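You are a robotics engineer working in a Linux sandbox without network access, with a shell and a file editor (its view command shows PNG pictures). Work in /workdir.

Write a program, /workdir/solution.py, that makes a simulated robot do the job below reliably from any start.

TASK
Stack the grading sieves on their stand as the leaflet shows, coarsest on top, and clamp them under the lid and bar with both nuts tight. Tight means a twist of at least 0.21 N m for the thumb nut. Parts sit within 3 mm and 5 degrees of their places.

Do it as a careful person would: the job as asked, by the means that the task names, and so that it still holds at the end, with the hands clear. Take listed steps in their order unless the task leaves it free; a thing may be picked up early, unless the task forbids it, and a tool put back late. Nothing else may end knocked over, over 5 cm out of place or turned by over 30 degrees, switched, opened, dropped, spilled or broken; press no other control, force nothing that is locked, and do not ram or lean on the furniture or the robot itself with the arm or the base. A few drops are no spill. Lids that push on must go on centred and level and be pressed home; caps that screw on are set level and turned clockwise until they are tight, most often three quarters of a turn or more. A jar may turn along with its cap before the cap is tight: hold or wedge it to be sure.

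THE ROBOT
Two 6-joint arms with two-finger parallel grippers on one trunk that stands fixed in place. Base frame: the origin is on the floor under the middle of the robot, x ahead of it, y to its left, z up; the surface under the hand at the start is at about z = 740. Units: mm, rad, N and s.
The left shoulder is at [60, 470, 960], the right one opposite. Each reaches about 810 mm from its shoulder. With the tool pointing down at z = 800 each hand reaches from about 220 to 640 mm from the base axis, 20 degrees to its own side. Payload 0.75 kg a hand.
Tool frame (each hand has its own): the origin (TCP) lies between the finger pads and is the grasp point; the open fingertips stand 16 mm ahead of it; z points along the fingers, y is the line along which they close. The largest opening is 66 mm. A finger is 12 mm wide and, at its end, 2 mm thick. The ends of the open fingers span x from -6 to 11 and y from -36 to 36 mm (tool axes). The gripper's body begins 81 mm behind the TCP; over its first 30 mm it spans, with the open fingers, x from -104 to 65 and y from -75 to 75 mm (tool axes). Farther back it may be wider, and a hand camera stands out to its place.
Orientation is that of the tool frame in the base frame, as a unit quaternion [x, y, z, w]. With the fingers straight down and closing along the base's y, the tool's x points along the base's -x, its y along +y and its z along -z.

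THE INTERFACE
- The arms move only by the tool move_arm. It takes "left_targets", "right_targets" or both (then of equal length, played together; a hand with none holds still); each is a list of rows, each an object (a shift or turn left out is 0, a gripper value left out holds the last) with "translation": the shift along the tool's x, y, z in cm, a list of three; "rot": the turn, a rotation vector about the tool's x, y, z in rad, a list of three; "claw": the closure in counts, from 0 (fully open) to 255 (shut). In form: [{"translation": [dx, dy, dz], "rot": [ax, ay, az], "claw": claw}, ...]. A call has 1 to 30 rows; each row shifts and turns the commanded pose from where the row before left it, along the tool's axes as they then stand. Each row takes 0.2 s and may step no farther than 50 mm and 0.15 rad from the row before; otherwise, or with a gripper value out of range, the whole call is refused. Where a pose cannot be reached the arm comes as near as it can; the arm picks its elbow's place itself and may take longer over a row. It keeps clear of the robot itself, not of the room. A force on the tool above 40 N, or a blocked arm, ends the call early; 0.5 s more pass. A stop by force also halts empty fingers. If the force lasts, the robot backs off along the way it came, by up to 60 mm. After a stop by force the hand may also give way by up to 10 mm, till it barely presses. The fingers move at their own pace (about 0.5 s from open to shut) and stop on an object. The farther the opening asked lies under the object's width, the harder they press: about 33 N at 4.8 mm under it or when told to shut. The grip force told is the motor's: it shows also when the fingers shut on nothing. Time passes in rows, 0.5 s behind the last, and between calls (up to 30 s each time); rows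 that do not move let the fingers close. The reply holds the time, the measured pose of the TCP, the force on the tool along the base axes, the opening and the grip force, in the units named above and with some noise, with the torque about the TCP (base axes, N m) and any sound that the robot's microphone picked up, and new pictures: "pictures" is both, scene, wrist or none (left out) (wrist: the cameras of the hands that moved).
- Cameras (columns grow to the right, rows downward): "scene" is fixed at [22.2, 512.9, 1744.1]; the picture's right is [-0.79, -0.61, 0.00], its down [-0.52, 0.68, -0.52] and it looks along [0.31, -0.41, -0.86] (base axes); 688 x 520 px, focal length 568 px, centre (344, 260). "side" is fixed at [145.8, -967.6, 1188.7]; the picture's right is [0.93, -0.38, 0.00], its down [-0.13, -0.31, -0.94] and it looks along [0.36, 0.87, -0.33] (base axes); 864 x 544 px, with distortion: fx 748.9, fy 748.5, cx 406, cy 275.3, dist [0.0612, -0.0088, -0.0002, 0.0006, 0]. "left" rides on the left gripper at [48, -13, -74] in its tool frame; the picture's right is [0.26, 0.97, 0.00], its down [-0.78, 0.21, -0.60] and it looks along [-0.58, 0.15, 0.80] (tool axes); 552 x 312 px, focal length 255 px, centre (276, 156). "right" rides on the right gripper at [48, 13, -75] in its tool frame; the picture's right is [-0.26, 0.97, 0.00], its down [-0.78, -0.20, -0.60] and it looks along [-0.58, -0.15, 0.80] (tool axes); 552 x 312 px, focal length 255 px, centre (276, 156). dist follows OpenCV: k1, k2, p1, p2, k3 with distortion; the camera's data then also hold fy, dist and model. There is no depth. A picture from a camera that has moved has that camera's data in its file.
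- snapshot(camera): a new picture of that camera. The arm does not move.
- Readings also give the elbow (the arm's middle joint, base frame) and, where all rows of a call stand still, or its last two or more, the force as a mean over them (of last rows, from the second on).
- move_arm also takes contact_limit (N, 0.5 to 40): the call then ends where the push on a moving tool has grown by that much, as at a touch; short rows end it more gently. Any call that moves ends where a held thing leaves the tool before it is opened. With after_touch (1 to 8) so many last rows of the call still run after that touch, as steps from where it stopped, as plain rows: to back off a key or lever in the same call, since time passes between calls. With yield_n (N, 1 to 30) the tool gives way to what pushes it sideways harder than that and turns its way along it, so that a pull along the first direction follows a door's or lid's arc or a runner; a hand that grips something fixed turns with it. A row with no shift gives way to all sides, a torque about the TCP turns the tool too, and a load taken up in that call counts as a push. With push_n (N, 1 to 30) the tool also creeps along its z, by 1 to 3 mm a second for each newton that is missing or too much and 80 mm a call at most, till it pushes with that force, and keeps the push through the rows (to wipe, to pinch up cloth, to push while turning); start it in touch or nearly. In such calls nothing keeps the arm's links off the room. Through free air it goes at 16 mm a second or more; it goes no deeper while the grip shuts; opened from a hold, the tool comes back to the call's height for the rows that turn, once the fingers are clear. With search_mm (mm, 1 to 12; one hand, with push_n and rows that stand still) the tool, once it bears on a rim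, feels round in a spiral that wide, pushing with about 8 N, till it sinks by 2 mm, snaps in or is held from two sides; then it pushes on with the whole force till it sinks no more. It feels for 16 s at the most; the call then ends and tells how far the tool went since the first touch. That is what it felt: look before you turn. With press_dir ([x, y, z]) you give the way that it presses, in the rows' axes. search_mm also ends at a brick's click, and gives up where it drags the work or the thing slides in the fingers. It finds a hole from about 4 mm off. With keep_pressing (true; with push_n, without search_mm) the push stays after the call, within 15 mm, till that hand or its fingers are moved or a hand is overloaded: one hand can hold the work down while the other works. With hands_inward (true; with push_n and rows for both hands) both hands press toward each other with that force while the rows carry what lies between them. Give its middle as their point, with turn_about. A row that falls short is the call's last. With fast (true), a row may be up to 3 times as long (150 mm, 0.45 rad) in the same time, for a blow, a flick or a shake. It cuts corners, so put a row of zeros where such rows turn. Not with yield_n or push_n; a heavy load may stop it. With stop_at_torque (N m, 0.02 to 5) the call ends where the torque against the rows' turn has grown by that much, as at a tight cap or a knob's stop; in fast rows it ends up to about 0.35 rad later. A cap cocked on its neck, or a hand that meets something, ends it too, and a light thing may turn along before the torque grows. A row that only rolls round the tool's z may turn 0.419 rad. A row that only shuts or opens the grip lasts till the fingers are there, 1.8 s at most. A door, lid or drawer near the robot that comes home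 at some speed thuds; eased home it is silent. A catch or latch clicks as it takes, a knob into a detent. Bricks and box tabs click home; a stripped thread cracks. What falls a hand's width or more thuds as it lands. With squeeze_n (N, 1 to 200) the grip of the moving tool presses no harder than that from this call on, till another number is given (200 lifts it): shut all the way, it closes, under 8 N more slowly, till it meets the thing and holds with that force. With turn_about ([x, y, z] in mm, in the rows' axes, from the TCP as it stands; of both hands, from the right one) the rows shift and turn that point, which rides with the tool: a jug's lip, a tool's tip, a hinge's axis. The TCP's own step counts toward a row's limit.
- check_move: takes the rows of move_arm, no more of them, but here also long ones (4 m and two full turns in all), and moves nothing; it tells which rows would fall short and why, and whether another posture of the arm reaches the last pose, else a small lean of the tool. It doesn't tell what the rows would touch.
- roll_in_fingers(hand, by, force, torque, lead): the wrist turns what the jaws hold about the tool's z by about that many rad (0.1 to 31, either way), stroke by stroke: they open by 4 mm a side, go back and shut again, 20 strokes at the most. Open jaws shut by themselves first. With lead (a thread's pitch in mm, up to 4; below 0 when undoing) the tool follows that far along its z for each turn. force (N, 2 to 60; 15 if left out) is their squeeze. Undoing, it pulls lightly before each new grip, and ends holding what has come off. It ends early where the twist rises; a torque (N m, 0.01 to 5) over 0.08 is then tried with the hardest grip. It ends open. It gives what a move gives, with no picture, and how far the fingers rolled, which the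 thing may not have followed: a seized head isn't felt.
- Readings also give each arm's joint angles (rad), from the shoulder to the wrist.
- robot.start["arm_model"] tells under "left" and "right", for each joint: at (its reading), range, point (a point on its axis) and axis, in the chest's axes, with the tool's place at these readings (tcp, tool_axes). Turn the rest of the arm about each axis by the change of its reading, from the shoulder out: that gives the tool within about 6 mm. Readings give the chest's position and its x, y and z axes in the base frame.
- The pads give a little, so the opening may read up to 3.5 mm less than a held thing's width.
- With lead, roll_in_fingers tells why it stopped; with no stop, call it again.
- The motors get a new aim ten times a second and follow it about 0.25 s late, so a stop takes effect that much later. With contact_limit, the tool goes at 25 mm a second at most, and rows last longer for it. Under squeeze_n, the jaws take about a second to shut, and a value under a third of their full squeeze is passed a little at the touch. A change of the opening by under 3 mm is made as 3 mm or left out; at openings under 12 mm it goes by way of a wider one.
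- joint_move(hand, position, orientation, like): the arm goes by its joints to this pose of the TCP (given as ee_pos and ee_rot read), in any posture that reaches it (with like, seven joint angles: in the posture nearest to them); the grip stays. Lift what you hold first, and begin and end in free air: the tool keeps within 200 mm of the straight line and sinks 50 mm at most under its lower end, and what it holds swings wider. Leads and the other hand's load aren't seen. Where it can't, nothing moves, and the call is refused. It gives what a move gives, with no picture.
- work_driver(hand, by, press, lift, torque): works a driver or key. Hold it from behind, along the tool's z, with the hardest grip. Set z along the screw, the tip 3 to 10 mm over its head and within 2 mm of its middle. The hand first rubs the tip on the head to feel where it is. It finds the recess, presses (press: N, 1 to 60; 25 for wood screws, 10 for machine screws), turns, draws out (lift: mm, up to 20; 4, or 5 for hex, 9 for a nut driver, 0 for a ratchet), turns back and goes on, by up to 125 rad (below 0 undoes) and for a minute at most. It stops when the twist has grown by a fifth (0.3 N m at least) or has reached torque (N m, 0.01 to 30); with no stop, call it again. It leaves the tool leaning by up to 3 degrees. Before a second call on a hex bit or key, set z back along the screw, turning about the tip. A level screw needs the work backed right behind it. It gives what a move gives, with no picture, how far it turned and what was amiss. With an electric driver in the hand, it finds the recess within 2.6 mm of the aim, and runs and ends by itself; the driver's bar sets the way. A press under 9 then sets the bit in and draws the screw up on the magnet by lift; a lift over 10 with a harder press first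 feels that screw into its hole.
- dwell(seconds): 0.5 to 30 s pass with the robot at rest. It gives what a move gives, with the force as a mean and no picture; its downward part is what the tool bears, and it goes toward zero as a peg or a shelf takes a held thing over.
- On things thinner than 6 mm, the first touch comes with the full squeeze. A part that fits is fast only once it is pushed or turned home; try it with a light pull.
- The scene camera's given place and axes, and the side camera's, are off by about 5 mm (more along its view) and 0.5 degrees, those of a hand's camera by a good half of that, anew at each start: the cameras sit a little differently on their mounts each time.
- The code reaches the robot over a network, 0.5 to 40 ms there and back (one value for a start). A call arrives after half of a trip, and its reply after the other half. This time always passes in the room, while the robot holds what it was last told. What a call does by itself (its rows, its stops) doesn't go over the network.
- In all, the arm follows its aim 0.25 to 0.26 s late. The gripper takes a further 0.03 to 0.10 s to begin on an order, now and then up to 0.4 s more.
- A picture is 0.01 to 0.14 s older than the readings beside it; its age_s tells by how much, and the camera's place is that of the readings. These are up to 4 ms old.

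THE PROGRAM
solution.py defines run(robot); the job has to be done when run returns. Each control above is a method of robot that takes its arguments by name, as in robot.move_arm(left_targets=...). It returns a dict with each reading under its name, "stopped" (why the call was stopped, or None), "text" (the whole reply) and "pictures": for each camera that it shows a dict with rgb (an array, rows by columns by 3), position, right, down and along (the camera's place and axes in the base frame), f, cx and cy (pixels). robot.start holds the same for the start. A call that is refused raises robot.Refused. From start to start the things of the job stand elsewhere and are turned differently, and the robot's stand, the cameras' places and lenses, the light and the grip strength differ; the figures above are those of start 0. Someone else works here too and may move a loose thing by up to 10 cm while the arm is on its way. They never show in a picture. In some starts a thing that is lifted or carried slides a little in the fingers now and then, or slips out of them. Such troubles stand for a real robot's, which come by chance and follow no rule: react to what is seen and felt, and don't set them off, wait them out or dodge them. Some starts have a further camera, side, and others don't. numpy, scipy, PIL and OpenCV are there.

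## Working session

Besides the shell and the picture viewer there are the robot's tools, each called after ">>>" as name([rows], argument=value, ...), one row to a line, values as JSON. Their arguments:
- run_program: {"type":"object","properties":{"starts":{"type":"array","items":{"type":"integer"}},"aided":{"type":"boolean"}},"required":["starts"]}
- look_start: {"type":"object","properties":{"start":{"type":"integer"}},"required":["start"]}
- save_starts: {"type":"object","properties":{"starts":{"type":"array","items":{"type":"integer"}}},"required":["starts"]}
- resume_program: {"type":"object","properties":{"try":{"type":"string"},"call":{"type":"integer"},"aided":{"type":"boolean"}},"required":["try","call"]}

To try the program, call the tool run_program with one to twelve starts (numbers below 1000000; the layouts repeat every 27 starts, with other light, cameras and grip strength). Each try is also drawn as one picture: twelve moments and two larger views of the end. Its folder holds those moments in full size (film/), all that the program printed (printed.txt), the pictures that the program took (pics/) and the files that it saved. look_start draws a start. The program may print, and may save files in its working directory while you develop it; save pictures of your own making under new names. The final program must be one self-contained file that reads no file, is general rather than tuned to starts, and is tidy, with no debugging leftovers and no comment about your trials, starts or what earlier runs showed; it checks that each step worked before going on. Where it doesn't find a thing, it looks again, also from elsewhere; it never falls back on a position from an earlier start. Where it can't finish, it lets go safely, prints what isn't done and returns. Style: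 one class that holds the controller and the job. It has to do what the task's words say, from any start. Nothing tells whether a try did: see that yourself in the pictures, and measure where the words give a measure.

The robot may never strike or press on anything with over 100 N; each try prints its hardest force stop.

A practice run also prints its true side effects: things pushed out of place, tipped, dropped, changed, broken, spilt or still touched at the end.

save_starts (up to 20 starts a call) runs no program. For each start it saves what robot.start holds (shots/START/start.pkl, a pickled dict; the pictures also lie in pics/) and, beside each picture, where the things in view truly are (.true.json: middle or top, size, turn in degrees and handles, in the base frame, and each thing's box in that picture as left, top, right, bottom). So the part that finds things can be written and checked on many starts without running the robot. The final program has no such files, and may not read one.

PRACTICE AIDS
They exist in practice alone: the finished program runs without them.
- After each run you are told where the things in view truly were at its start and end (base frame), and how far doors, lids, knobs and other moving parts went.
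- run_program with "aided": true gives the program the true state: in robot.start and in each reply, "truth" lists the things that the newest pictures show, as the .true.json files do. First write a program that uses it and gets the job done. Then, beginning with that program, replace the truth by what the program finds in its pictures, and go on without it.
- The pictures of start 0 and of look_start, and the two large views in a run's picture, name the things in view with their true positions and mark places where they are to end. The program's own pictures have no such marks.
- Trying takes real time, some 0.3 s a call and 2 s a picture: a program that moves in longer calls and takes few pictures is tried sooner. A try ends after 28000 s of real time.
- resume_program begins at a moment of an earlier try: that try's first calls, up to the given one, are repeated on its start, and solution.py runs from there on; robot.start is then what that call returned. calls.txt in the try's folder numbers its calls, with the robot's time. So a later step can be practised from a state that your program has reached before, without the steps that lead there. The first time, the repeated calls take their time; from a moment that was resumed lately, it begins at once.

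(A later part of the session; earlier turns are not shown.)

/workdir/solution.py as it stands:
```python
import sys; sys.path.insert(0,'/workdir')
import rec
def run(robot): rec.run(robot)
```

```bash
cd /workdir; sed -n 1590,2000p job.py
```

```text
    def misfit(self, part, pose, seat):
        """How high the worse side of a part stands over its seat, and the level way to its low side."""
        slope = pose.axes[:, 2] * [1, 1, 0] * {'bar': POST, 'nut': NUT_RADIUS}.get(part.kind, BORE)
        return pose.place[2] - seat[2] + np.linalg.norm(slope), slope / max(np.linalg.norm(slope), 1.5)

    def sits(self, part, pose, slack=1):
        """Whether a part at this pose is down in its seat."""
        seat = self.seat(part)
        near, over = apart(pose.place, seat) < {'bar': 6, 'nut': 10}.get(part.kind, 5), self.misfit(part, pose, seat)[0]
        return near and over < slack * CAUGHT[part.kind] and (part.kind != 'nut' or over > -5)

    def shift_stack(self, by):
        for thing in [self.stand] + [part for part in self.parts if part.seated]:
            thing.place = thing.place + by

    def hand_over(self, arm):
        """Put the stack where this arm's calibration has it."""
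        if arm.offset is not None:
            self.shift_stack(arm.offset - self.observer.offset)
            self.observer = arm

    def turn_stand(self, axes):
        """Give the stand this heading, and with it the bar and the nuts on its studs."""
        before = heading(self.stand.axes[:, 0])
        self.stand.axes = turn(2, before + wrap(heading(axes[:, 0]) - before, np.pi))
        for part in self.parts[-3:]:
            if part.seated:
                part.place, part.axes = np.r_[self.seat(part)[:2], part.place[2]], self.stand.axes

    def see_top(self, view, top):
        """Measure the top of the pile, and move all of the stack to there."""
        fit = self.sight(view, top, top, (5, 5, 3, 0.005, 0.005, 0.02), least=0.15) or self.hunt([view], top, 20, 0.2)
        if fit is None:
            self.stand.lost = True
            raise RuntimeError(f'the {top.name} is not at its place')
        self.shift_stack(fit.place - top.place)
        if top is self.stand:
            self.turn_stand(fit.axes)

    def see_bar(self, views, yaws):
        """Take the stand's heading from the bar on it, which may have turned by one of these angles."""
        bar = self.layers[-1]
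        guesses = [SimpleNamespace(place=bar.place, axes=turn(2, yaw) @ bar.axes) for yaw in yaws]
        fit = self.best_sight(views, bar, guesses, (1.5, 1.5, 0.3, 0.003, 0.003, 0.04), 0.25)
        if fit:
            self.turn_stand(fit.axes)

    def see_tip(self, view, nut):
        """Measure the tip of a nut's stud, if it stands out well enough from the bar."""
        foot = self.seat(nut) + (COLLAR + BAR[2] - STEP['nut']) * UP
        guesses = [SimpleNamespace(place=foot + [x, y, 0], axes=np.eye(3)) for x in (-3, 0, 3) for y in (-3, 0, 3)]
        fit = self.best_sight([view], self.new_part('tip', 'stud'), guesses, (2, 2, 0.3, 0.003, 0.003, 0.003), 0.5)
        if fit and apart(fit.place, foot) < 6:
            self.shift_stack((fit.place - foot + 0.7 * view.tool[:, 0]) * [1, 1, 0])

    def find_stack(self):
        """Search for the stack from above; a top part or a loose nut that is not on it counts as lost."""
        seated = [part for part in self.layers[:-1] if part.seated]
        if not seated:
            return self.find(self.stand)
        top, arm = seated[-1], self.nearest_arm(self.stand.place)
        self.take_turn(arm)
        self.set_fingers(arm, 66)
        self.hand_over(arm)
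        views = [self.look_at(arm, top.place, yaw) for yaw in (0.5, -0.5)]
        fit = self.hunt(views, top, 20) or self.hunt(views, top, 100)
        if fit is None:
            top.seated = self.layers[-1].seated
            top.lost = not top.seated
            raise RuntimeError(f'the {top.name} is no longer to be seen on the stack')
        self.shift_stack(fit.place - top.place)
        self.stand.lost = False
        if self.layers[-1].seated:
            self.see_bar(views, np.arange(-4, 5) * 0.1)
        elif base := self.hunt(views, self.stand, 0):
            self.turn_stand(base.axes)
        for nut in self.nuts:
            if nut.seated and not nut.tight and not self.hunt(views + [self.look_at(arm, nut.place)], nut, 0, 0.2):
                nut.seated, nut.lost = False, True

    def see_studs(self, arm, top):
        """Measure the top of the stack and both studs in one view, from behind the nearer post."""
        stand, studs = self.stand, self.new_part('studs', 'studs')
        place = stand.place + 90 * unit(min(self.posts(), key=lambda post: apart(post, arm.shoulder)) - stand.place)
        place += max(apart(place, arm.shoulder) - 525, 0) * unit((arm.shoulder - place) * [1, 1, 0])
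        self.go(arm, place + (STUD + 48) * UP, pointing(heading(stand.place - place), 10 * DEG))
        view = self.look(arm)
        self.see_top(view, top)
        guesses = [SimpleNamespace(place=stand.place + along * stand.axes[:, 0], axes=turn(2, yaw) @ stand.axes)
                   for along in (-2, 2) for yaw in (-0.035, 0, 0.035)]
        fit = self.best_sight([view], studs, guesses, (3, 3, 1, 0.002, 0.002, 0.025), 0.55)
        if fit is None:
            stand.lost = True
            raise RuntimeError('the studs are not at their places')
        stand.place, stand.axes = np.r_[fit.place[:2], stand.place[2]], turn(2, heading(fit.axes[:, 0]))

    def see_support(self, part, plan):
        """Measure what a part is to rest on with the empty hand, last from where that hand will bring the part."""
        arm, support, stand = plan.arm, self.support(part), self.stand
        self.take_turn(arm)
        self.set_fingers(arm, 66)
        self.hand_over(arm)
        before, axis = support.place, stand.place
        if part.kind == 'nut':
            view = self.look_at(arm, support.place)
            self.see_top(view, support)
            self.see_bar([view], [0])
        elif part.kind in ('lid', 'bar'):
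            self.see_studs(arm, support)
            plan.axes = stand.axes @ turn(2, np.pi * (stand.axes[:, 0] @ plan.axes[:, 0] < 0))
        self.enter(arm, *self.grip_pose(arm, part, self.seat(part) + (DEPTH[part.kind] + 30) * UP, plan.axes, plan.lean))
        view = self.look(arm)
        self.leave(arm)
        if part.kind == 'nut':
            self.see_tip(view, part)
        else:
            self.see_top(view, support)
        if arm.offset is None:
            arm.offset, self.observer = support.place - before + (self.observer.offset if self.observer else 0), arm
        elif part.kind == 'sieve' and apart(support.place, before) < 6:
            lean = (support.place - axis) * [1, 1, 0]
            stand.place = np.r_[axis[:2], stand.place[2]] + unit(lean) * max(np.linalg.norm(lean) - 3, 0)

    def bring(self, part, axes):
        """Carry the held part to just over its seat."""
        arm, mouth = self.held.arm, self.seat(part) + DEPTH[part.kind] * UP
        tcp, tool = self.tool_for(mouth + 25 * UP, axes)
        aside = 85 * self.way_out(arm, tcp)
        self.go(arm, tcp + aside, tool)
        self.check_hold()
        if not self.held.seen:
            raise RuntimeError(f'it is unclear how the {part.name} sits in the fingers')
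        self.slide(arm, *self.tool_for(mouth + 20 * UP, axes))
        self.slide(arm, *self.tool_for(mouth + 6 * UP, axes), 8.0)

    def true_up(self, tries):
        """Sway the held part toward the stand's axis; the sieves under it follow within their play."""
        for _ in range(tries):
            if apart(self.held_pose().place, self.stand.place) > 0.8:
                self.sway(self.held.arm, (self.stand.place - self.held_pose().place) * [1, 1, 0])

    def nest(self, part, axes, offset):
        """Lower the held part into its support, trying a little aside where it catches."""
        arm, seat = self.held.arm, self.seat(part)
        mouth = seat + DEPTH[part.kind] * UP
        for attempt in range(8):
            self.check_hold()
            self.align(mouth + offset + 4 * UP, axes, 0.9)
            self.slide(arm, *self.tool_for(seat + offset - 2 * UP, axes), 4.0)
            self.check_hold()
            over, low_side = self.misfit(part, self.held_pose(), seat)
            if over < CAUGHT[part.kind]:
                return self.true_up({'pan': 0, 'sieve': 1, 'lid': 2}[part.kind])
            hinted = np.linalg.norm(low_side) > 0.9 and attempt < 3
            offset = offset + 2 * low_side if hinted else 2 * (1 + attempt // 5) * level(2.4 * attempt)
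            self.slide(arm, *self.tool_for(mouth + offset + 6 * UP, axes), 8.0)
        raise RuntimeError(f'the {part.name} does not go into its seat')

    def slip_on(self, part, axes):
        """Lower the held bar or nut over the studs, feeling round for them if it stops on their tips."""
        arm, seat = self.held.arm, self.seat(part)
        mouth = seat + DEPTH[part.kind] * UP
        back = unit((arm.shoulder - seat if part.kind == 'nut' else self.pose(arm)[1][:, 0]) * [1, 1, 0])
        probe, search, slack = (7, 2.5, 1) if part.kind == 'nut' else (10, 4, 3)
        self.check_hold()
        for aside in np.outer((0.5, 2.5, -1.5), back):
            if not self.held.seen:
                break
            self.align(mouth + aside + 4 * UP, axes, 0.9)
            self.slide(arm, *self.tool_for(mouth + aside - probe * UP, axes), 4.0)
            self.check_hold()
            if self.misfit(part, self.held_pose(), mouth)[0] < -3:
                self.slide(arm, *self.tool_for(np.r_[self.held_pose().place[:2], seat[2] - 2], axes), 4.0)
            else:
                self.feel(arm, search)
            self.check_hold()
            pose = self.held_pose()
            if self.held.seen and self.sits(part, pose, slack):
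                return
            tcp, tool = self.pose(arm)
            self.slide(arm, tcp + (mouth[2] + 16 - pose.place[2]) * UP, tool, 6.0)
            self.slide(arm, *self.tool_for(mouth + 7 * UP, axes), 8.0)
        raise RuntimeError(f'the {part.name} does not go over the stud')

    def release(self, part):
        """Let go of a part on the stack, and see whether it sits."""
        fit = self.sight_lying(self.let_go(), part, part)
        if fit is None:
            raise RuntimeError(f'the {part.name} is not at its place')
        part.place, part.axes, part.seated = fit.place, fit.axes, self.sits(part, fit)
        if part.seated:
            part.place, part.axes = np.r_[fit.place[:2], self.seat(part)[2]], turn(2, heading(fit.axes[:, 0]))
            if part.kind == 'bar':
                self.turn_stand(fit.axes)

    def centre(self, part, plan):
        """Draw a seated sieve or lid, without pressing on it, till it lies midway between the posts."""
        for limit in {'sieve': [2.2], 'lid': [1.0, 1.3, 1.6]}.get(part.kind, ()):
            if part.seated and apart(part.place, self.stand.place) > limit:
                self.grasp(part, plan, 0)
                self.true_up(4)
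                self.release(part)

    def check_lid(self, lid, plan):
        """Measure the seated lid against both studs, and centre it anew while it is off."""
        arm = plan.arm
        for limit in (1.5, 1.7, 1.9, 2.1):
            self.leave(arm)
            self.set_fingers(arm, 66)
            self.see_studs(arm, lid)
            if apart(lid.place, self.stand.place) < limit:
                break
            self.set_fingers(arm, OPENING['lid'])
            tcp, tool = self.grip_pose(arm, lid, lid.place, lid.axes, plan.lean)
            self.enter(arm, tcp + 35 * unit(UP - tool[:, 2]), tool)
            self.see_top(self.look(arm), lid)
            self.centre(lid, plan)
            if not lid.seated:
                break

    def plan_mount(self, part):
        """A way to take a part and seat it, after moving it nearer if need be."""
        arms = [self.nearest_arm(self.seat(part))] if part.kind == 'nut' else self.arms
        for relays in range(4):
            plan = self.plan(part, self.seat(part), self.stand.axes, arms, STEEPEST[part.kind])
            if plan and plan.strain < 7 + 4 * relays and not self.on_stand(part.place):
                return plan
            if not self.shift(part, self.nearest_arm(self.seat(part))):
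                break
        raise RuntimeError(f'no arm can bring the {part.name} to its place')

    def mount(self, part):
        """Take a part, set it on the stack and see that it sits."""
        plan, offset = self.plan_mount(part), np.zeros(3)
        self.see_support(part, plan)
        self.take(part, plan)
        self.bring(part, plan.axes)
        for _ in range(3):
            if part.kind in ('bar', 'nut'):
                self.slip_on(part, plan.axes)
            else:
                self.nest(part, plan.axes, offset)
            self.release(part)
            self.centre(part, plan)
            if part.seated and part.kind == 'lid':
                self.check_lid(part, plan)
            if part.seated:
                return self.leave(plan.arm)
            offset = offset + 1.5 * self.misfit(part, part, self.seat(part))[1]
            self.grasp(part, plan, DEPTH[part.kind] + 4)
        raise RuntimeError(f'the {part.name} does not stay in its seat')

    # ----- clamping -----

    def over_nut(self, arm, nut, rise):
        """Joint angles for an upright hand round a nut, with the wrist wound back."""
        place = np.r_[nut.place[:2], (nut.place[2] + self.layers[-1].place[2] + BAR[2]) / 2 + 21.5 + rise]
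        joints = inverse(arm, place, pointing(heading(place - arm.shoulder)))
        if joints is None:
            raise RuntimeError(f'the {nut.name} is out of reach')
        return np.r_[joints[:5], -arm.sign * STROKE / 2]

    def see_nut(self, arm, nut):
        view = self.look(arm)
        fits = [self.sight(view, nut, nut, (shift, shift, shift, 0.01, 0.01, 0.1), least=0.2) for shift in (1.5, 3)]
        fit = max(filter(None, fits), key=lambda fit: fit.share, default=None)
        if fit is None:
            self.stand.lost = True
            raise RuntimeError(f'the {nut.name} is not on its stud')
        self.shift_stack((fit.place - nut.place) * [1, 1, 0])
        nut.place = fit.place

    def centre_camera(self, arm, nut):
        """Take out the camera's sideways error, by which a nut seems to move when the wrist turns half round."""
        places = []
        for angle in (np.pi, -np.pi):
            self.roll(arm, angle, 0.4)
            self.see_nut(arm, nut)
            places.append(nut.place)
        error = (places[1] - places[0]) / 2 * [1, 1, 0]
        arm.error[6:9] -= self.pose(arm)[1].T @ error
        self.shift_stack(-error)

    def stroke(self, arm, nut, angle, pace, torque):
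        """Grip a nut, turn it, let go and wind back; True if it resisted with this torque."""
        self.poise(arm, *forward(arm, self.over_nut(arm, nut, 0)), 1.0, 2.5, tries=12)
        if self.set_fingers(arm, 0) < GRIPPED['nut']:
            raise RuntimeError(f'the fingers missed the {nut.name}')
        start = arm.aim[5]
        resisted = not self.roll(arm, angle, pace, stop_at_torque=torque) and self.opening(arm) > 2 * NUT_RADIUS - 3.5
        self.set_fingers(arm, OPENING['nut'])
        self.see_nut(arm, nut)
        if apart(nut.place, self.pose(arm)[0]) > 7:
            raise RuntimeError(f'the {nut.name} has moved out of the middle of the hand')
        self.roll(arm, arm.sign * (start - arm.aim[5]), 0.4)
        return resisted

    def tighten(self, nut):
        """Run a nut down in long strokes, then tighten it in short slow ones, in which the fingers cannot slide off."""
        arm = self.nearest_arm(nut.place)
        self.take_turn(arm)
        self.set_fingers(arm, OPENING['nut'])
        self.hand_over(arm)
        self.travel(arm, self.over_nut(arm, nut, 22))
        self.see_nut(arm, nut)
        self.move(arm, [self.over_nut(arm, nut, rise) for rise in (20, 0)], 8.0)
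        self.centre_camera(arm, nut)
        for _ in range(18):
            if self.stroke(arm, nut, STROKE, 0.2, SNUG) and self.stroke(arm, nut, 0.4, 0.04, TIGHT):
                nut.tight = nut.place[2] < self.layers[-1].place[2] + BAR[2] + 4
                break
        self.move(arm, [self.over_nut(arm, nut, 24)], 15.0)
        if not nut.tight:
            raise RuntimeError(f'the {nut.name} does not run down tight')

    def clamp(self):
        """Put on and tighten the nuts, first the one that is harder to reach, as the stand may shift meanwhile."""
        first, second = self.nuts
        if not first.seated:
            first.side = self.stud_for(first, self.stand.place, heading(self.stand.axes[:, 0]))
        second.side = -first.side
        for nut in sorted(self.nuts, key=lambda nut: -min(apart(self.seat(nut), arm.shoulder) for arm in self.arms)):
            if not nut.seated:
                self.mount(nut)
            if not nut.tight:
                self.tighten(nut)

    # ----- the job -----

    def carry_on(self):
        """Do whatever is still to do, in order."""
        if self.room is None:
            self.survey()
        if self.stand.lost or self.stand.place is None:
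            self.find_stack()
        for part in self.parts:
            if part.lost:
                self.find(part)
        if not self.layers[0].seated:
            self.draw_stand()
        for part in self.parts:
            if part.place is None:
                self.find(part)
            if not part.seated and part.kind != 'nut':
                self.mount(part)
        self.clamp()

    def recover(self):
        """Get the hand empty and clear after a step has failed."""
        arm = self.active
        if not self.held:
            self.set_fingers(arm, min(self.opening(arm) + 25, 66))
        if self.gaps(arm, self.joints(arm), self.obstacles(), self.opening(arm), self.held).min() < 20:
            self.back_off(arm)
        self.leave(arm)
        if self.held:
            self.set_aside()

    def put_down(self):
        """Lower a part that is still in the hand onto whatever lies under it, and let go."""
        if self.held:
            pose, prisms = self.held_pose(), np.reshape(self.obstacles(), (-1, 7))
            under = prism_gap(pose.place + hull(self.held.part) @ pose.axes.T, prisms).min(0) < 0
            height = prisms[under, 2].max(initial=self.surface(pose.place))
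            self.slide(self.held.arm, *self.tool_for(np.r_[pose.place[:2], min(height, pose.place[2])], pose.axes), 8.0)
            self.let_go()

    @staticmethod
    def attempt(step):
        """Do a step; gives the setback that ended it, if any."""
        try:
            step()
        except Exception as trouble:
            print('Setback:', trouble)
            return str(trouble)

    def work(self):
        """Do the job, taking it up again after each setback that has not come too often; leave the hands empty and clear."""
        setbacks = [self.attempt(self.carry_on)]
        while setbacks[-1] is not None and len(setbacks) < 25 and setbacks.count(setbacks[-1]) < 5:
            setback = self.attempt(self.recover)
            setbacks.append(setback if self.held else self.attempt(self.carry_on))
        if setbacks[-1] is not None:
            self.attempt(self.recover)
            self.attempt(self.put_down)
        for arm in self.arms:
            self.attempt(lambda: self.park(arm))
        undone = [f'the {part.name} is not in place' for part in self.parts if not part.seated]
        undone += [f'the {nut.name} is not tight' for nut in self.nuts if not nut.tight]
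        print('Not done: ' + '; '.join(undone) if undone else 'The sieves are stacked and clamped.')


def run(robot):
    SieveStacker(robot).work()
```

```bash
cd /workdir; cp job.py solution.py; cp -r src src_033; df -h /workdir | tail -1; ls runs | tail -30 | tr '\n' ' '
```

```text
/dev/vda        252G   36G   46G  44% /
030_start134 030_start135 030_start136 030_start39 030_start41 030_start64 031_start137 031_start138 031_start139 031_start140 031_start141 031_start142 031_start143 031_start146 031_start148 031_start150 031_start152 031_start154 032_start155 032_start156 032_start157 032_start160 032_start162 032_start167 032_start169 032_start171 032_start173 032_start174 032_start176 032_start180 
```

>>> run_program(starts=[190,192,194,197,199,201,203,206,208,210,212,215], aided=false)

```text
start 190: the program ran to its end; ended at 1201 s after 704 calls; force stops 0; side effects: none; picture: runs/033_start190/film.png
truly, at the start (base frame, mm): sieve stand middle [552.0, 23.0, 854.0], turned -80.0 degrees; catch pan middle [555.0, -211.0, 762.0], turned -106.0 degrees; grading sieve middle [327.0, 103.0, 754.0], turned -52.0 degrees; grading sieve middle [430.0, -345.0, 762.0], turned -91.0 degrees; grading sieve middle [581.0, 439.0, 762.0], turned -104.0 degrees; grading sieve middle [401.0, -32.0, 754.0], turned -92.0 degrees; grading sieve middle [412.0, 401.0, 762.0], turned 141.0 degrees; grading sieve middle [557.0, 282.0, 762.0], turned -86.0 degrees; sieve lid middle [581.0, -396.0, 760.0], turned 75.0 degrees; clamp bar middle [331.0, -275.0, 760.0], turned -91.0 degrees; thumb nut middle [414.0, 269.0, 756.0], turned -165.0 degrees; thumb nut middle [293.0, -26.0, 748.0], turned 66.0 degrees; parts board middle [466.0,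 -277.0, 747.0], turned -91.0 degrees; parts board middle [452.0, 342.0, 744.0], turned -86.0 degrees
truly, at the end (base frame, mm): sieve stand middle [373.0, 39.0, 854.0], turned -133.0 degrees; catch pan middle [374.0, 39.0, 774.0], turned 53.0 degrees; grading sieve middle [373.0, 40.0, 796.0], turned 167.0 degrees; grading sieve middle [373.0, 40.0, 818.0], turned -165.0 degrees; grading sieve middle [373.0, 40.0, 840.0], turned 114.0 degrees; grading sieve middle [372.0, 41.0, 862.0], turned 8.0 degrees; grading sieve middle [372.0, 40.0, 884.0], turned -5.0 degrees; grading sieve middle [372.0, 40.0, 906.0], turned 110.0 degrees; sieve lid middle [372.0, 39.0, 927.0], turned 124.0 degrees; clamp bar middle [373.0, 38.0, 946.0], turned -133.0 degrees; thumb nut middle [422.0, 92.0, 959.0], turned 76.0 degrees; thumb nut middle [324.0, -13.0, 959.0], turned -24.0 degrees; parts board middle [452.0, 342.0, 744.0], turned -86.0 degrees; parts board middle [466.0, -277.0, 747.0], turned -91.0 degrees
Setback: the red was not at its place
The sieves are stacked and clamped.

start 192: the program ran to its end; ended at 1245 s after 747 calls; force stops 0; side effects: none; picture: runs/033_start192/film.png
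truly, at the start (base frame, mm): sieve stand middle [446.0, -24.0, 854.0], turned -167.0 degrees; catch pan middle [381.0, -214.0, 762.0], turned -90.0 degrees; grading sieve middle [334.0, 460.0, 762.0], turned 54.0 degrees; grading sieve middle [397.0, -451.0, 760.0], turned -61.0 degrees; grading sieve middle [515.0, 440.0, 762.0], turned -116.0 degrees; grading sieve middle [516.0, -214.0, 762.0], turned -90.0 degrees; grading sieve middle [354.0, 253.0, 762.0], turned -91.0 degrees; grading sieve middle [489.0, 251.0, 762.0], turned -91.0 degrees; sieve lid middle [591.0, -374.0, 759.0], turned -28.0 degrees; clamp bar middle [281.0, -282.0, 760.0], turned -90.0 degrees; thumb nut middle [346.0, 106.0, 748.0], turned 10.0 degrees; thumb nut middle [524.0, 99.0, 748.0], turned -74.0 degrees; parts board middle [416.0, -282.0, 747.0], turned -90.0 degrees; parts board middle [391.0, 321.0, 744.0], turned -91.0 degrees; leaflet middle [696.0, 18.0, 873.0], turned -90.0 degrees
truly, at the end (base frame, mm): sieve stand middle [370.0, 50.0, 854.0], turned -129.0 degrees; catch pan middle [371.0, 50.0, 774.0], turned 167.0 degrees; grading sieve middle [371.0, 51.0, 796.0], turned -90.0 degrees; grading sieve middle [371.0, 51.0, 818.0], turned 165.0 degrees; grading sieve middle [370.0, 52.0, 840.0], turned 101.0 degrees; grading sieve middle [370.0, 51.0, 862.0], turned 92.0 degrees; grading sieve middle [370.0, 51.0, 884.0], turned 126.0 degrees; grading sieve middle [370.0, 50.0, 906.0], turned 113.0 degrees; sieve lid middle [370.0, 50.0, 927.0], turned 22.0 degrees; clamp bar middle [371.0, 50.0, 946.0], turned -129.0 degrees; thumb nut middle [415.0, 106.0, 959.0], turned -104.0 degrees; thumb nut middle [325.0, -6.0, 959.0], turned 2.0 degrees; parts board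 middle [391.0, 321.0, 744.0], turned -91.0 degrees; parts board middle [416.0, -282.0, 747.0], turned -90.0 degrees
The sieves are stacked and clamped.

start 194: the program ran to its end; ended at 1441 s after 841 calls; force stops 0; side effects: none; picture: runs/033_start194/film.png
truly, at the start (base frame, mm): sieve stand middle [551.0, 49.0, 854.0], turned 1.0 degrees; catch pan middle [460.0, -161.0, 762.0], turned -47.0 degrees; grading sieve middle [500.0, 442.0, 762.0], turned -164.0 degrees; grading sieve middle [479.0, -358.0, 762.0], turned -86.0 degrees; grading sieve middle [694.0, 419.0, 761.0], turned -41.0 degrees; grading sieve middle [604.0, -213.0, 762.0], turned -86.0 degrees; grading sieve middle [569.0, 229.0, 762.0], turned 140.0 degrees; grading sieve middle [362.0, 72.0, 754.0], turned -38.0 degrees; sieve lid middle [650.0, -395.0, 760.0], turned 49.0 degrees; clamp bar middle [374.0, -297.0, 760.0], turned -86.0 degrees; thumb nut middle [327.0, 203.0, 748.0], turned -146.0 degrees; thumb nut middle [341.0, 423.0, 749.0], turned -170.0 degrees; parts board middle [509.0, -288.0, 747.0], turned -86.0 degrees
truly, at the end (base frame, mm): sieve stand middle [404.0, 19.0, 854.0], turned 72.0 degrees; catch pan middle [404.0, 19.0, 774.0], turned 32.0 degrees; grading sieve middle [405.0, 20.0, 796.0], turned 80.0 degrees; grading sieve middle [404.0, 20.0, 818.0], turned -36.0 degrees; grading sieve middle [404.0, 20.0, 840.0], turned -67.0 degrees; grading sieve middle [403.0, 20.0, 862.0], turned -61.0 degrees; grading sieve middle [403.0, 20.0, 884.0], turned 160.0 degrees; grading sieve middle [403.0, 20.0, 906.0], turned -106.0 degrees; sieve lid middle [403.0, 20.0, 927.0], turned 118.0 degrees; clamp bar middle [403.0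, 19.0, 946.0], turned -108.0 degrees; thumb nut middle [381.0, -49.0, 959.0], turned -103.0 degrees; thumb nut middle [426.0, 88.0, 959.0], turned -89.0 degrees; parts board middle [516.0, 318.0, 744.0], turned -90.0 degrees; parts board middle [509.0, -288.0, 747.0], turned -86.0 degrees
Setback: the fingers missed the first nut
Setback: the first nut lies otherwise than it seemed
Setback: the first nut lies otherwise than it seemed
The sieves are stacked and clamped.

start 197: the program ran to its end; ended at 1111 s after 636 calls; force stops 0; side effects: none; picture: runs/033_start197/film.png
truly, at the start (base frame, mm): sieve stand middle [505.0, -8.0, 854.0], turned -91.0 degrees; catch pan middle [352.0, -41.0, 754.0], turned -108.0 degrees; grading sieve middle [404.0, 472.0, 762.0], turned -5.0 degrees; grading sieve middle [431.0, -350.0, 762.0], turned -90.0 degrees; grading sieve middle [649.0, 368.0, 760.0], turned 102.0 degrees; grading sieve middle [565.0, -235.0, 762.0], turned -139.0 degrees; grading sieve middle [431.0, 250.0, 762.0], turned -90.0 degrees; grading sieve middle [564.0, 210.0, 762.0], turned 42.0 degrees; sieve lid middle [563.0, -390.0, 760.0], turned -111.0 degrees; clamp bar middle [331.0, -282.0, 760.0], turned -90.0 degrees; thumb nut middle [392.0, 78.0, 748.0], turned 65.0 degrees; thumb nut middle [306.0, 431.0, 756.0], turned -38.0 degrees; parts board middle [466.0, -282.0, 747.0], turned -90.0 degrees; parts board middle [466.0, 318.0, 744.0], turned -90.0 degrees
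truly, at the end (base frame, mm): sieve stand middle [380.0, -22.0, 854.0], turned -72.0 degrees; catch pan middle [380.0, -22.0, 774.0], turned 77.0 degrees; grading sieve middle [380.0, -22.0, 796.0], turned -87.0 degrees; grading sieve middle [380.0, -22.0, 818.0], turned 30.0 degrees; grading sieve middle [380.0, -21.0, 840.0], turned 89.0 degrees; grading sieve middle [380.0, -21.0, 862.0], turned -68.0 degrees; grading sieve middle [380.0, -21.0, 884.0], turned -176.0 degrees; grading sieve middle [380.0, -21.0, 906.0], turned 76.0 degrees; sieve lid middle [381.0, -21.0, 927.0], turned -4.0 degrees; clamp bar middle [380.0, -23.0, 946.0], turned -72.0 degrees; thumb nut middle [402.0, -91.0, 959.0], turned -21.0 degrees; thumb nut middle [357.0, 46.0, 959.0], turned 175.0 degrees; parts board middle [466.0, 318.0, 744.0], turned -90.0 degrees; parts board middle [466.0, -283.0, 747.0], turned -90.0 degrees
The sieves are stacked and clamped.

start 199: the program ran to its end; ended at 1179 s after 707 calls; force stops 0; side effects: none; picture: runs/033_start199/film.png
truly, at the start (base frame, mm): sieve stand middle [484.0, 23.0, 854.0], turned -133.0 degrees; catch pan middle [411.0, -215.0, 762.0], turned -90.0 degrees; grading sieve middle [310.0, 469.0, 762.0], turned -99.0 degrees; grading sieve middle [404.0, -431.0, 762.0], turned -99.0 degrees; grading sieve middle [507.0, 487.0, 762.0], turned 136.0 degrees; grading sieve middle [546.0, -215.0, 762.0], turned -90.0 degrees; grading sieve middle [429.0, 262.0, 762.0], turned -90.0 degrees; grading sieve middle [589.0, 315.0, 762.0], turned 92.0 degrees; sieve lid middle [589.0, -413.0, 760.0], turned -150.0 degrees; clamp bar middle [311.0, -282.0, 760.0], turned -90.0 degrees; thumb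 nut middle [298.0, 39.0, 748.0], turned -60.0 degrees; thumb nut middle [288.0, 254.0, 751.0], turned -67.0 degrees; parts board middle [446.0, -283.0, 747.0], turned -90.0 degrees
truly, at the end (base frame, mm): sieve stand middle [363.0, 33.0, 854.0], turned -123.0 degrees; catch pan middle [363.0, 33.0, 774.0], turned -33.0 degrees; grading sieve middle [363.0, 33.0, 796.0], turned 132.0 degrees; grading sieve middle [364.0, 33.0, 818.0], turned -99.0 degrees; grading sieve middle [364.0, 32.0, 840.0], turned 0.0 degrees; grading sieve middle [363.0, 32.0, 862.0], turned -30.0 degrees; grading sieve middle [363.0, 33.0, 884.0], turned 135.0 degrees; grading sieve middle [363.0, 33.0, 906.0], turned 58.0 degrees; sieve lid middle [363.0, 33.0, 927.0], turned -93.0 degrees; clamp bar middle [361.0, 33.0, 946.0], turned -123.0 degrees; thumb nut middle [324.0, -27.0, 959.0], turned 103.0 degrees; thumb nut middle [401.0, 94.0, 959.0], turned -124.0 degrees; parts board middle [464.0, 330.0, 744.0], turned -90.0 degrees; parts board middle [446.0, -283.0, 747.0], turned -90.0 degrees
Setback: the first nut was not at its place
The sieves are stacked and clamped.

start 201: the program ran to its end; ended at 1700 s after 998 calls; force stops 0; side effects: none; picture: runs/033_start201/film.png
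truly, at the start (base frame, mm): sieve stand middle [523.0, 103.0, 854.0], turned -17.0 degrees; catch pan middle [326.0, 25.0, 754.0], turned 46.0 degrees; grading sieve middle [420.0, 496.0, 762.0], turned 84.0 degrees; grading sieve middle [422.0, -297.0, 762.0], turned -91.0 degrees; grading sieve middle [599.0, 506.0, 762.0], turned -41.0 degrees; grading sieve middle [495.0, -105.0, 762.0], turned 115.0 degrees; grading sieve middle [399.0, 314.0, 762.0], turned 103.0 degrees; grading sieve middle [566.0, 300.0, 762.0], turned -90.0 degrees; sieve lid middle [645.0, -324.0, 758.0], turned -125.0 degrees; clamp bar middle [324.0, -228.0, 760.0], turned -91.0 degrees; thumb nut middle [291.0, 432.0, 751.0], turned 179.0 degrees; thumb nut middle [347.0, 136.0, 748.0], turned 53.0 degrees; parts board middle [466.0, 368.0, 744.0], turned -90.0 degrees; leaflet middle [750.0, 77.0, 873.0], turned -91.0 degrees; parts board middle [459.0, -230.0, 747.0], turned -91.0 degrees
truly, at the end (base frame, mm): sieve stand middle [364.0, 61.0, 854.0], turned 48.0 degrees; catch pan middle [364.0, 61.0, 774.0], turned -102.0 degrees; grading sieve middle [364.0, 60.0, 796.0], turned -59.0 degrees; grading sieve middle [364.0, 60.0, 818.0], turned 175.0 degrees; grading sieve middle [363.0, 60.0, 840.0], turned 177.0 degrees; grading sieve middle [364.0, 61.0, 862.0], turned -126.0 degrees; grading sieve middle [364.0, 61.0, 884.0], turned -20.0 degrees; grading sieve middle [364.0, 61.0, 906.0], turned 141.0 degrees; sieve lid middle [364.0, 62.0, 927.0], turned 102.0 degrees; clamp bar middle [364.0, 61.0, 946.0], turned -132.0 degrees; thumb nut middle [412.0, 115.0, 959.0], turned 61.0 degrees; thumb nut middle [316.0, 8.0, 959.0], turned 147.0 degrees; parts board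 middle [466.0, 368.0, 744.0], turned -90.0 degrees; parts board middle [459.0, -230.0, 747.0], turned -91.0 degrees
Setback: the studs are not at their places
Setback: the studs are not at their places
Setback: the studs are not at their places
Setback: the studs are not at their places
Setback: the second nut lies otherwise than it seemed
The sieves are stacked and clamped.

start 203: the program ran to its end; ended at 1289 s after 801 calls; force stops 0; side effects: none; picture: runs/033_start203/film.png
truly, at the start (base frame, mm): sieve stand middle [583.0, 140.0, 854.0], turned -99.0 degrees; catch pan middle [460.0, -71.0, 762.0], turned -89.0 degrees; grading sieve middle [397.0, 578.0, 762.0], turned -126.0 degrees; grading sieve middle [524.0, -269.0, 762.0], turned 78.0 degrees; grading sieve middle [672.0, 594.0, 762.0], turned -141.0 degrees; grading sieve middle [595.0, -69.0, 762.0], turned -89.0 degrees; grading sieve middle [471.0, 356.0, 762.0], turned 144.0 degrees; grading sieve middle [616.0, 393.0, 762.0], turned -89.0 degrees; sieve lid middle [676.0, -220.0, 759.0], turned 56.0 degrees; clamp bar middle [361.0, -140.0, 760.0], turned -89.0 degrees; thumb nut middle [448.0, 159.0, 748.0], turned 109.0 degrees; thumb nut middle [352.0, 194.0, 748.0], turned 133.0 degrees; parts board middle [496.0, -138.0, 747.0], turned -89.0 degrees; parts board middle [515.0, 460.0, 744.0], turned -89.0 degrees
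truly, at the end (base frame, mm): sieve stand middle [430.0, 186.0, 854.0], turned -168.0 degrees; catch pan middle [431.0, 186.0, 774.0], turned -136.0 degrees; grading sieve middle [431.0, 186.0, 796.0], turned -158.0 degrees; grading sieve middle [431.0, 186.0, 818.0], turned -47.0 degrees; grading sieve middle [431.0, 186.0, 840.0], turned -76.0 degrees; grading sieve middle [432.0, 186.0, 862.0], turned 34.0 degrees; grading sieve middle [432.0, 186.0, 884.0], turned 16.0 degrees; grading sieve middle [432.0, 187.0, 906.0], turned -77.0 degrees; sieve lid middle [432.0, 187.0, 927.0], turned 74.0 degrees; clamp bar middle [431.0, 187.0, 946.0], turned 12.0 degrees; thumb nut middle [500.0, 202.0, 959.0], turned 27.0 degrees; thumb nut middle [360.0, 171.0, 959.0], turned -156.0 degrees; parts board middle [515.0, 460.0, 744.0], turned -89.0 degrees; parts board middle [496.0, -138.0, 747.0], turned -89.0 degrees
Setback: the lid slipped out of the fingers
The sieves are stacked and clamped.

start 206: the program ran to its end; ended at 1226 s after 748 calls; force stops 0; side effects: none; picture: runs/033_start206/film.png
truly, at the start (base frame, mm): sieve stand middle [517.0, 30.0, 854.0], turned -173.0 degrees; catch pan middle [330.0, -12.0, 754.0], turned -122.0 degrees; grading sieve middle [377.0, 511.0, 762.0], turned 6.0 degrees; grading sieve middle [422.0, -296.0, 762.0], turned -91.0 degrees; grading sieve middle [517.0, 519.0, 762.0], turned 26.0 degrees; grading sieve middle [539.0, -142.0, 762.0], turned -57.0 degrees; grading sieve middle [316.0, 308.0, 762.0], turned 84.0 degrees; grading sieve middle [519.0, 313.0, 762.0], turned -119.0 degrees; sieve lid middle [599.0, -344.0, 760.0], turned 126.0 degrees; clamp bar middle [323.0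, -226.0, 760.0], turned -91.0 degrees; thumb nut middle [268.0, 153.0, 748.0], turned -119.0 degrees; thumb nut middle [329.0, 167.0, 748.0], turned -130.0 degrees; parts board middle [458.0, -229.0, 747.0], turned -91.0 degrees
truly, at the end (base frame, mm): sieve stand middle [363.0, 36.0, 854.0], turned 91.0 degrees; catch pan middle [363.0, 37.0, 774.0], turned -118.0 degrees; grading sieve middle [363.0, 37.0, 796.0], turned -95.0 degrees; grading sieve middle [363.0, 37.0, 818.0], turned 17.0 degrees; grading sieve middle [363.0, 37.0, 840.0], turned -77.0 degrees; grading sieve middle [363.0, 37.0, 862.0], turned 40.0 degrees; grading sieve middle [363.0, 36.0, 884.0], turned -1.0 degrees; grading sieve middle [363.0, 36.0, 906.0], turned 156.0 degrees; sieve lid middle [364.0, 36.0, 927.0], turned -144.0 degrees; clamp bar middle [362.0, 35.0, 946.0], turned -89.0 degrees; thumb nut middle [364.0, -36.0, 959.0], turned 120.0 degrees; thumb nut middle [361.0, 108.0, 959.0], turned 66.0 degrees; parts board middle [450.0, 380.0, 744.0], turned -89.0 degrees; parts board middle [457.0, -229.0, 747.0], turned -91.0 degrees
The sieves are stacked and clamped.

start 208: the program ran to its end; ended at 1141 s after 663 calls; force stops 0; side effects: none; picture: runs/033_start208/film.png
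truly, at the start (base frame, mm): sieve stand middle [536.0, 28.0, 854.0], turned -34.0 degrees; catch pan middle [468.0, -208.0, 762.0], turned -87.0 degrees; grading sieve middle [398.0, 455.0, 762.0], turned -57.0 degrees; grading sieve middle [475.0, -344.0, 762.0], turned -87.0 degrees; grading sieve middle [545.0, 399.0, 762.0], turned 69.0 degrees; grading sieve middle [604.0, -167.0, 762.0], turned -24.0 degrees; grading sieve middle [472.0, 246.0, 762.0], turned -87.0 degrees; grading sieve middle [607.0, 254.0, 762.0], turned -87.0 degrees; sieve lid middle [667.0, -420.0, 760.0], turned 85.0 degrees; clamp bar middle [372.0, -281.0, 760.0], turned -87.0 degrees; thumb nut middle [665.0, 346.0, 756.0], turned -140.0 degrees; thumb nut middle [366.0, 79.0, 748.0], turned 62.0 degrees; parts board middle [507.0, -274.0, 747.0], turned -87.0 degrees
truly, at the end (base frame, mm): sieve stand middle [408.0, -18.0, 854.0], turned -73.0 degrees; catch pan middle [408.0, -17.0, 774.0], turned -14.0 degrees; grading sieve middle [409.0, -17.0, 796.0], turned -140.0 degrees; grading sieve middle [409.0, -17.0, 818.0], turned 32.0 degrees; grading sieve middle [408.0, -17.0, 840.0], turned -4.0 degrees; grading sieve middle [408.0, -17.0, 862.0], turned 6.0 degrees; grading sieve middle [409.0, -17.0, 884.0], turned -170.0 degrees; grading sieve middle [409.0, -17.0, 906.0], turned -44.0 degrees; sieve lid middle [409.0, -17.0, 927.0], turned -168.0 degrees; clamp bar middle [408.0, -19.0, 946.0], turned -73.0 degrees; thumb nut middle [387.0, 51.0, 959.0], turned 129.0 degrees; thumb nut middle [429.0, -87.0, 959.0], turned 20.0 degrees; parts board middle [503.0, 316.0, 744.0], turned -87.0 degrees; parts board middle [505.0, -276.0, 747.0], turned -86.0 degrees
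The sieves are stacked and clamped.

start 210: the program ran to its end; ended at 1131 s after 682 calls; force stops 0; side effects: none; picture: runs/033_start210/film.png
truly, at the start (base frame, mm): sieve stand middle [538.0, 1.0, 854.0], turned -85.0 degrees; catch pan middle [359.0, -64.0, 754.0], turned 8.0 degrees; grading sieve middle [409.0, 411.0, 762.0], turned -89.0 degrees; grading sieve middle [432.0, -396.0, 762.0], turned 75.0 degrees; grading sieve middle [574.0, 424.0, 762.0], turned 131.0 degrees; grading sieve middle [554.0, -231.0, 762.0], turned -86.0 degrees; grading sieve middle [413.0, 275.0, 762.0], turned -89.0 degrees; grading sieve middle [548.0, 279.0, 762.0], turned -89.0 degrees; sieve lid middle [562.0, -367.0, 760.0], turned -86.0 degrees; clamp bar middle [324.0, -314.0, 760.0], turned -86.0 degrees; thumb nut middle [294.0, 342.0, 756.0], turned 44.0 degrees; thumb nut middle [363.0, 48.0, 748.0], turned 126.0 degrees; parts board middle [458.0, -305.0, 747.0], turned -86.0 degrees; parts board middle [446.0, 344.0, 744.0], turned -89.0 degrees; leaflet middle [749.0, -26.0, 873.0], turned -89.0 degrees
truly, at the end (base frame, mm): sieve stand middle [389.0, 4.0, 854.0], turned -86.0 degrees; catch pan middle [389.0, 4.0, 774.0], turned 72.0 degrees; grading sieve middle [389.0, 4.0, 796.0], turned 147.0 degrees; grading sieve middle [388.0, 4.0, 818.0], turned 176.0 degrees; grading sieve middle [388.0, 4.0, 840.0], turned 34.0 degrees; grading sieve middle [388.0, 4.0, 862.0], turned -18.0 degrees; grading sieve middle [389.0, 4.0, 884.0], turned 170.0 degrees; grading sieve middle [389.0, 4.0, 906.0], turned 161.0 degrees; sieve lid middle [390.0, 4.0, 927.0], turned 6.0 degrees; clamp bar middle [388.0, 3.0,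 946.0], turned -86.0 degrees; thumb nut middle [384.0, 75.0, 959.0], turned 35.0 degrees; thumb nut middle [395.0, -68.0, 959.0], turned 93.0 degrees; parts board middle [446.0, 344.0, 744.0], turned -89.0 degrees; parts board middle [458.0, -305.0, 747.0], turned -86.0 degrees
The sieves are stacked and clamped.

start 212: the program ran to its end; ended at 1308 s after 774 calls; force stops 0; side effects: none; picture: runs/033_start212/film.png
truly, at the start (base frame, mm): sieve stand middle [519.0, 13.0, 854.0], turned -85.0 degrees; catch pan middle [522.0, -195.0, 762.0], turned 31.0 degrees; grading sieve middle [374.0, 364.0, 762.0], turned -98.0 degrees; grading sieve middle [430.0, -377.0, 762.0], turned -87.0 degrees; grading sieve middle [638.0, 449.0, 761.0], turned 8.0 degrees; grading sieve middle [342.0, 1.0, 754.0], turned 126.0 degrees; grading sieve middle [368.0, 156.0, 759.0], turned -172.0 degrees; grading sieve middle [560.0, 267.0, 762.0], turned -90.0 degrees; sieve lid middle [598.0, -404.0, 760.0], turned -152.0 degrees; clamp bar middle [326.0, -315.0, 760.0], turned -87.0 degrees; thumb nut middle [323.0, 272.0, 756.0], turned -29.0 degrees; thumb nut middle [518.0, 162.0, 748.0], turned -170.0 degrees; parts board middle [461.0, -307.0, 747.0], turned -87.0 degrees; parts board middle [460.0, 335.0, 744.0], turned -90.0 degrees; leaflet middle [746.0, 18.0, 873.0], turned -90.0 degrees
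truly, at the end (base frame, mm): sieve stand middle [392.0, 11.0, 854.0], turned -105.0 degrees; catch pan middle [393.0, 11.0, 774.0], turned 110.0 degrees; grading sieve middle [393.0, 11.0, 796.0], turned -73.0 degrees; grading sieve middle [393.0, 12.0, 818.0], turned 1.0 degrees; grading sieve middle [393.0, 11.0, 840.0], turned -10.0 degrees; grading sieve middle [393.0, 11.0, 862.0], turned -179.0 degrees; grading sieve middle [393.0, 10.0, 884.0], turned 52.0 degrees; grading sieve middle [393.0, 10.0, 906.0], turned -104.0 degrees; sieve lid middle [393.0, 10.0, 927.0], turned -79.0 degrees; clamp bar middle [392.0, 10.0, 946.0], turned -105.0 degrees; thumb nut middle [411.0, 80.0, 959.0], turned -85.0 degrees; thumb nut middle [374.0, -59.0, 959.0], turned 178.0 degrees; parts board middle [460.0, 335.0, 744.0], turned -90.0 degrees; parts board middle [461.0, -307.0, 747.0], turned -87.0 degrees
Setback: the pan slipped out of the fingers
Setback: the pan was not at its place
Setback: the lid slipped out of the fingers
The sieves are stacked and clamped.

start 215: the program ran to its end; ended at 1119 s after 660 calls; force stops 0; side effects: none; picture: runs/033_start215/film.png
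truly, at the start (base frame, mm): sieve stand middle [522.0, 9.0, 854.0], turned -89.0 degrees; catch pan middle [422.0, -176.0, 762.0], turned -32.0 degrees; grading sieve middle [424.0, 400.0, 762.0], turned -93.0 degrees; grading sieve middle [452.0, -374.0, 762.0], turned -118.0 degrees; grading sieve middle [581.0, 405.0, 762.0], turned -39.0 degrees; grading sieve middle [559.0, -224.0, 762.0], turned -92.0 degrees; grading sieve middle [308.0, 272.0, 762.0], turned 42.0 degrees; grading sieve middle [527.0, 213.0, 762.0], turned -163.0 degrees; sieve lid middle [608.0, -370.0, 760.0], turned -136.0 degrees; clamp bar middle [322.0, -285.0, 760.0], turned -92.0 degrees; thumb nut middle [324.0, 80.0, 748.0], turned -125.0 degrees; thumb nut middle [322.0, 477.0, 756.0], turned 157.0 degrees; parts board middle [457.0, -289.0, 747.0], turned -92.0 degrees; parts board middle [456.0, 330.0, 744.0], turned -93.0 degrees; leaflet middle [754.0, -32.0, 873.0], turned -92.0 degrees
truly, at the end (base frame, mm): sieve stand middle [398.0, -15.0, 854.0], turned -81.0 degrees; catch pan middle [398.0, -14.0, 774.0], turned -45.0 degrees; grading sieve middle [399.0, -14.0, 796.0], turned 174.0 degrees; grading sieve middle [399.0, -14.0, 818.0], turned -55.0 degrees; grading sieve middle [399.0, -14.0, 840.0], turned -128.0 degrees; grading sieve middle [398.0, -14.0, 862.0], turned -33.0 degrees; grading sieve middle [398.0, -15.0, 884.0], turned -31.0 degrees; grading sieve middle [398.0, -15.0, 906.0], turned -148.0 degrees; sieve lid middle [399.0, -15.0, 927.0], turned -39.0 degrees; clamp bar middle [399.0, -15.0, 946.0], turned -81.0 degrees; thumb nut middle [409.0, -86.0, 959.0], turned -119.0 degrees; thumb nut middle [387.0, 56.0, 959.0], turned 91.0 degrees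; parts board middle [456.0, 330.0, 744.0], turned -93.0 degrees; parts board middle [457.0, -289.0, 747.0], turned -92.0 degrees
The sieves are stacked and clamped.
```

```bash
cd /workdir; cat > /tmp/chk.py <<'E'
import numpy as np
D={190:([373,39,-133],[(374,39),(373,40),(373,40),(373,40),(372,41),(372,40),(372,40),(372,39),(373,38)],[(422,92),(324,-13)]),
192:([370,50,-129],[(371,50),(371,51),(371,51),(370,52),(370,51),(370,51),(370,50),(370,50),(371,50)],[(415,106),(325,-6)]),
194:([404,19,72],[(404,19),(405,20),(404,20),(404,20),(403,20),(403,20),(403,20),(403,20),(403,19)],[(381,-49),(426,88)]),
197:([380,-22,-72],[(380,-22),(380,-22),(380,-22),(380,-21),(380,-21),(380,-21),(380,-21),(381,-21),(380,-23)],[(402,-91),(357,46)]),
199:([363,33,-123],[(363,33),(363,33),(364,33),(364,32),(363,32),(363,33),(363,33),(363,33),(361,33)],[(324,-27),(401,94)]),
201:([364,61,48],[(364,61),(364,60),(364,60),(363,60),(364,61),(364,61),(364,61),(364,62),(364,61)],[(412,115),(316,8)]),
203:([430,186,-168],[(431,186),(431,186),(431,186),(431,186),(432,186),(432,186),(432,187),(432,187),(431,187)],[(500,202),(360,171)]),
206:([363,36,91],[(363,37),(363,37),(363,37),(363,37),(363,37),(363,36),(363,36),(364,36),(362,35)],[(364,-36),(361,108)]),
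208:([408,-18,-73],[(408,-17),(409,-17),(409,-17),(408,-17),(408,-17),(409,-17),(409,-17),(409,-17),(408,-19)],[(387,51),(429,-87)]),
210:([389,4,-86],[(389,4),(389,4),(388,4),(388,4),(388,4),(389,4),(389,4),(390,4),(388,3)],[(384,75),(395,-68)]),
212:([392,11,-105],[(393,11),(393,11),(393,12),(393,11),(393,11),(393,10),(393,10),(393,10),(392,10)],[(411,80),(374,-59)]),
215:([398,-15,-81],[(398,-14),(399,-14),(399,-14),(399,-14),(398,-14),(398,-15),(398,-15),(399,-15),(399,-15)],[(409,-86),(387,56)])}
for k,(s,p,n) in D.items():
    c=np.array(s[:2],float);a=np.radians(s[2]);u=np.array([np.cos(a),np.sin(a)])
    print(k,np.round(np.linalg.norm(np.array(p)-c,axis=1),1),[round(min(np.linalg.norm(np.array(x)-c-j*72*u) for j in(1,-1)),1) for x in n])
E
python /tmp/chk.py; ls runs/033_start201 | head; ls runs/033_start201/pics | wc -l; tail -5 runs/033_start201/calls.txt
```

```text
190 [1.  1.  1.  1.  2.2 1.4 1.4 1.  1. ] [np.float64(0.4), np.float64(0.7)]
192 [1.  1.4 1.4 2.  1.  1.  0.  0.  1. ] [np.float64(0.3), np.float64(0.3)]
194 [0.  1.4 1.  1.  1.4 1.4 1.4 1.4 1. ] [np.float64(0.9), np.float64(0.6)]
197 [0.  0.  0.  1.  1.  1.  1.  1.4 1. ] [np.float64(0.6), np.float64(0.9)]
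199 [0.  0.  1.  1.4 1.  0.  0.  0.  2. ] [np.float64(0.4), np.float64(1.4)]
201 [0.  1.  1.  1.4 0.  0.  0.  1.  0. ] [np.float64(0.5), np.float64(0.5)]
203 [1.  1.  1.  1.  2.  2.  2.2 2.2 1.4] [np.float64(1.1), np.float64(0.4)]
206 [1.  1.  1.  1.  1.  0.  0.  1.  1.4] [np.float64(0.3), np.float64(0.7)]
208 [1.  1.4 1.4 1.  1.  1.4 1.4 1.4 1. ] [np.float64(0.2), np.float64(0.2)]
210 [0.  0.  1.  1.  1.  0.  0.  1.  1.4] [np.float64(0.8), np.float64(1.0)]
212 [1.  1.  1.4 1.  1.  1.4 1.4 1.4 1. ] [np.float64(0.7), np.float64(0.8)]
215 [1.  1.4 1.4 1.4 1.  0.  0.  1.  1. ] [np.float64(0.3), np.float64(0.3)]
calls.txt
film
film.png
pics
printed.txt
solution.py
470
994 1692.2 s move_arm
995 1693.1 s move_arm
996 1694.2 s move_arm
997 1695.0 s joint_move
998 1700.3 s move_arm
```

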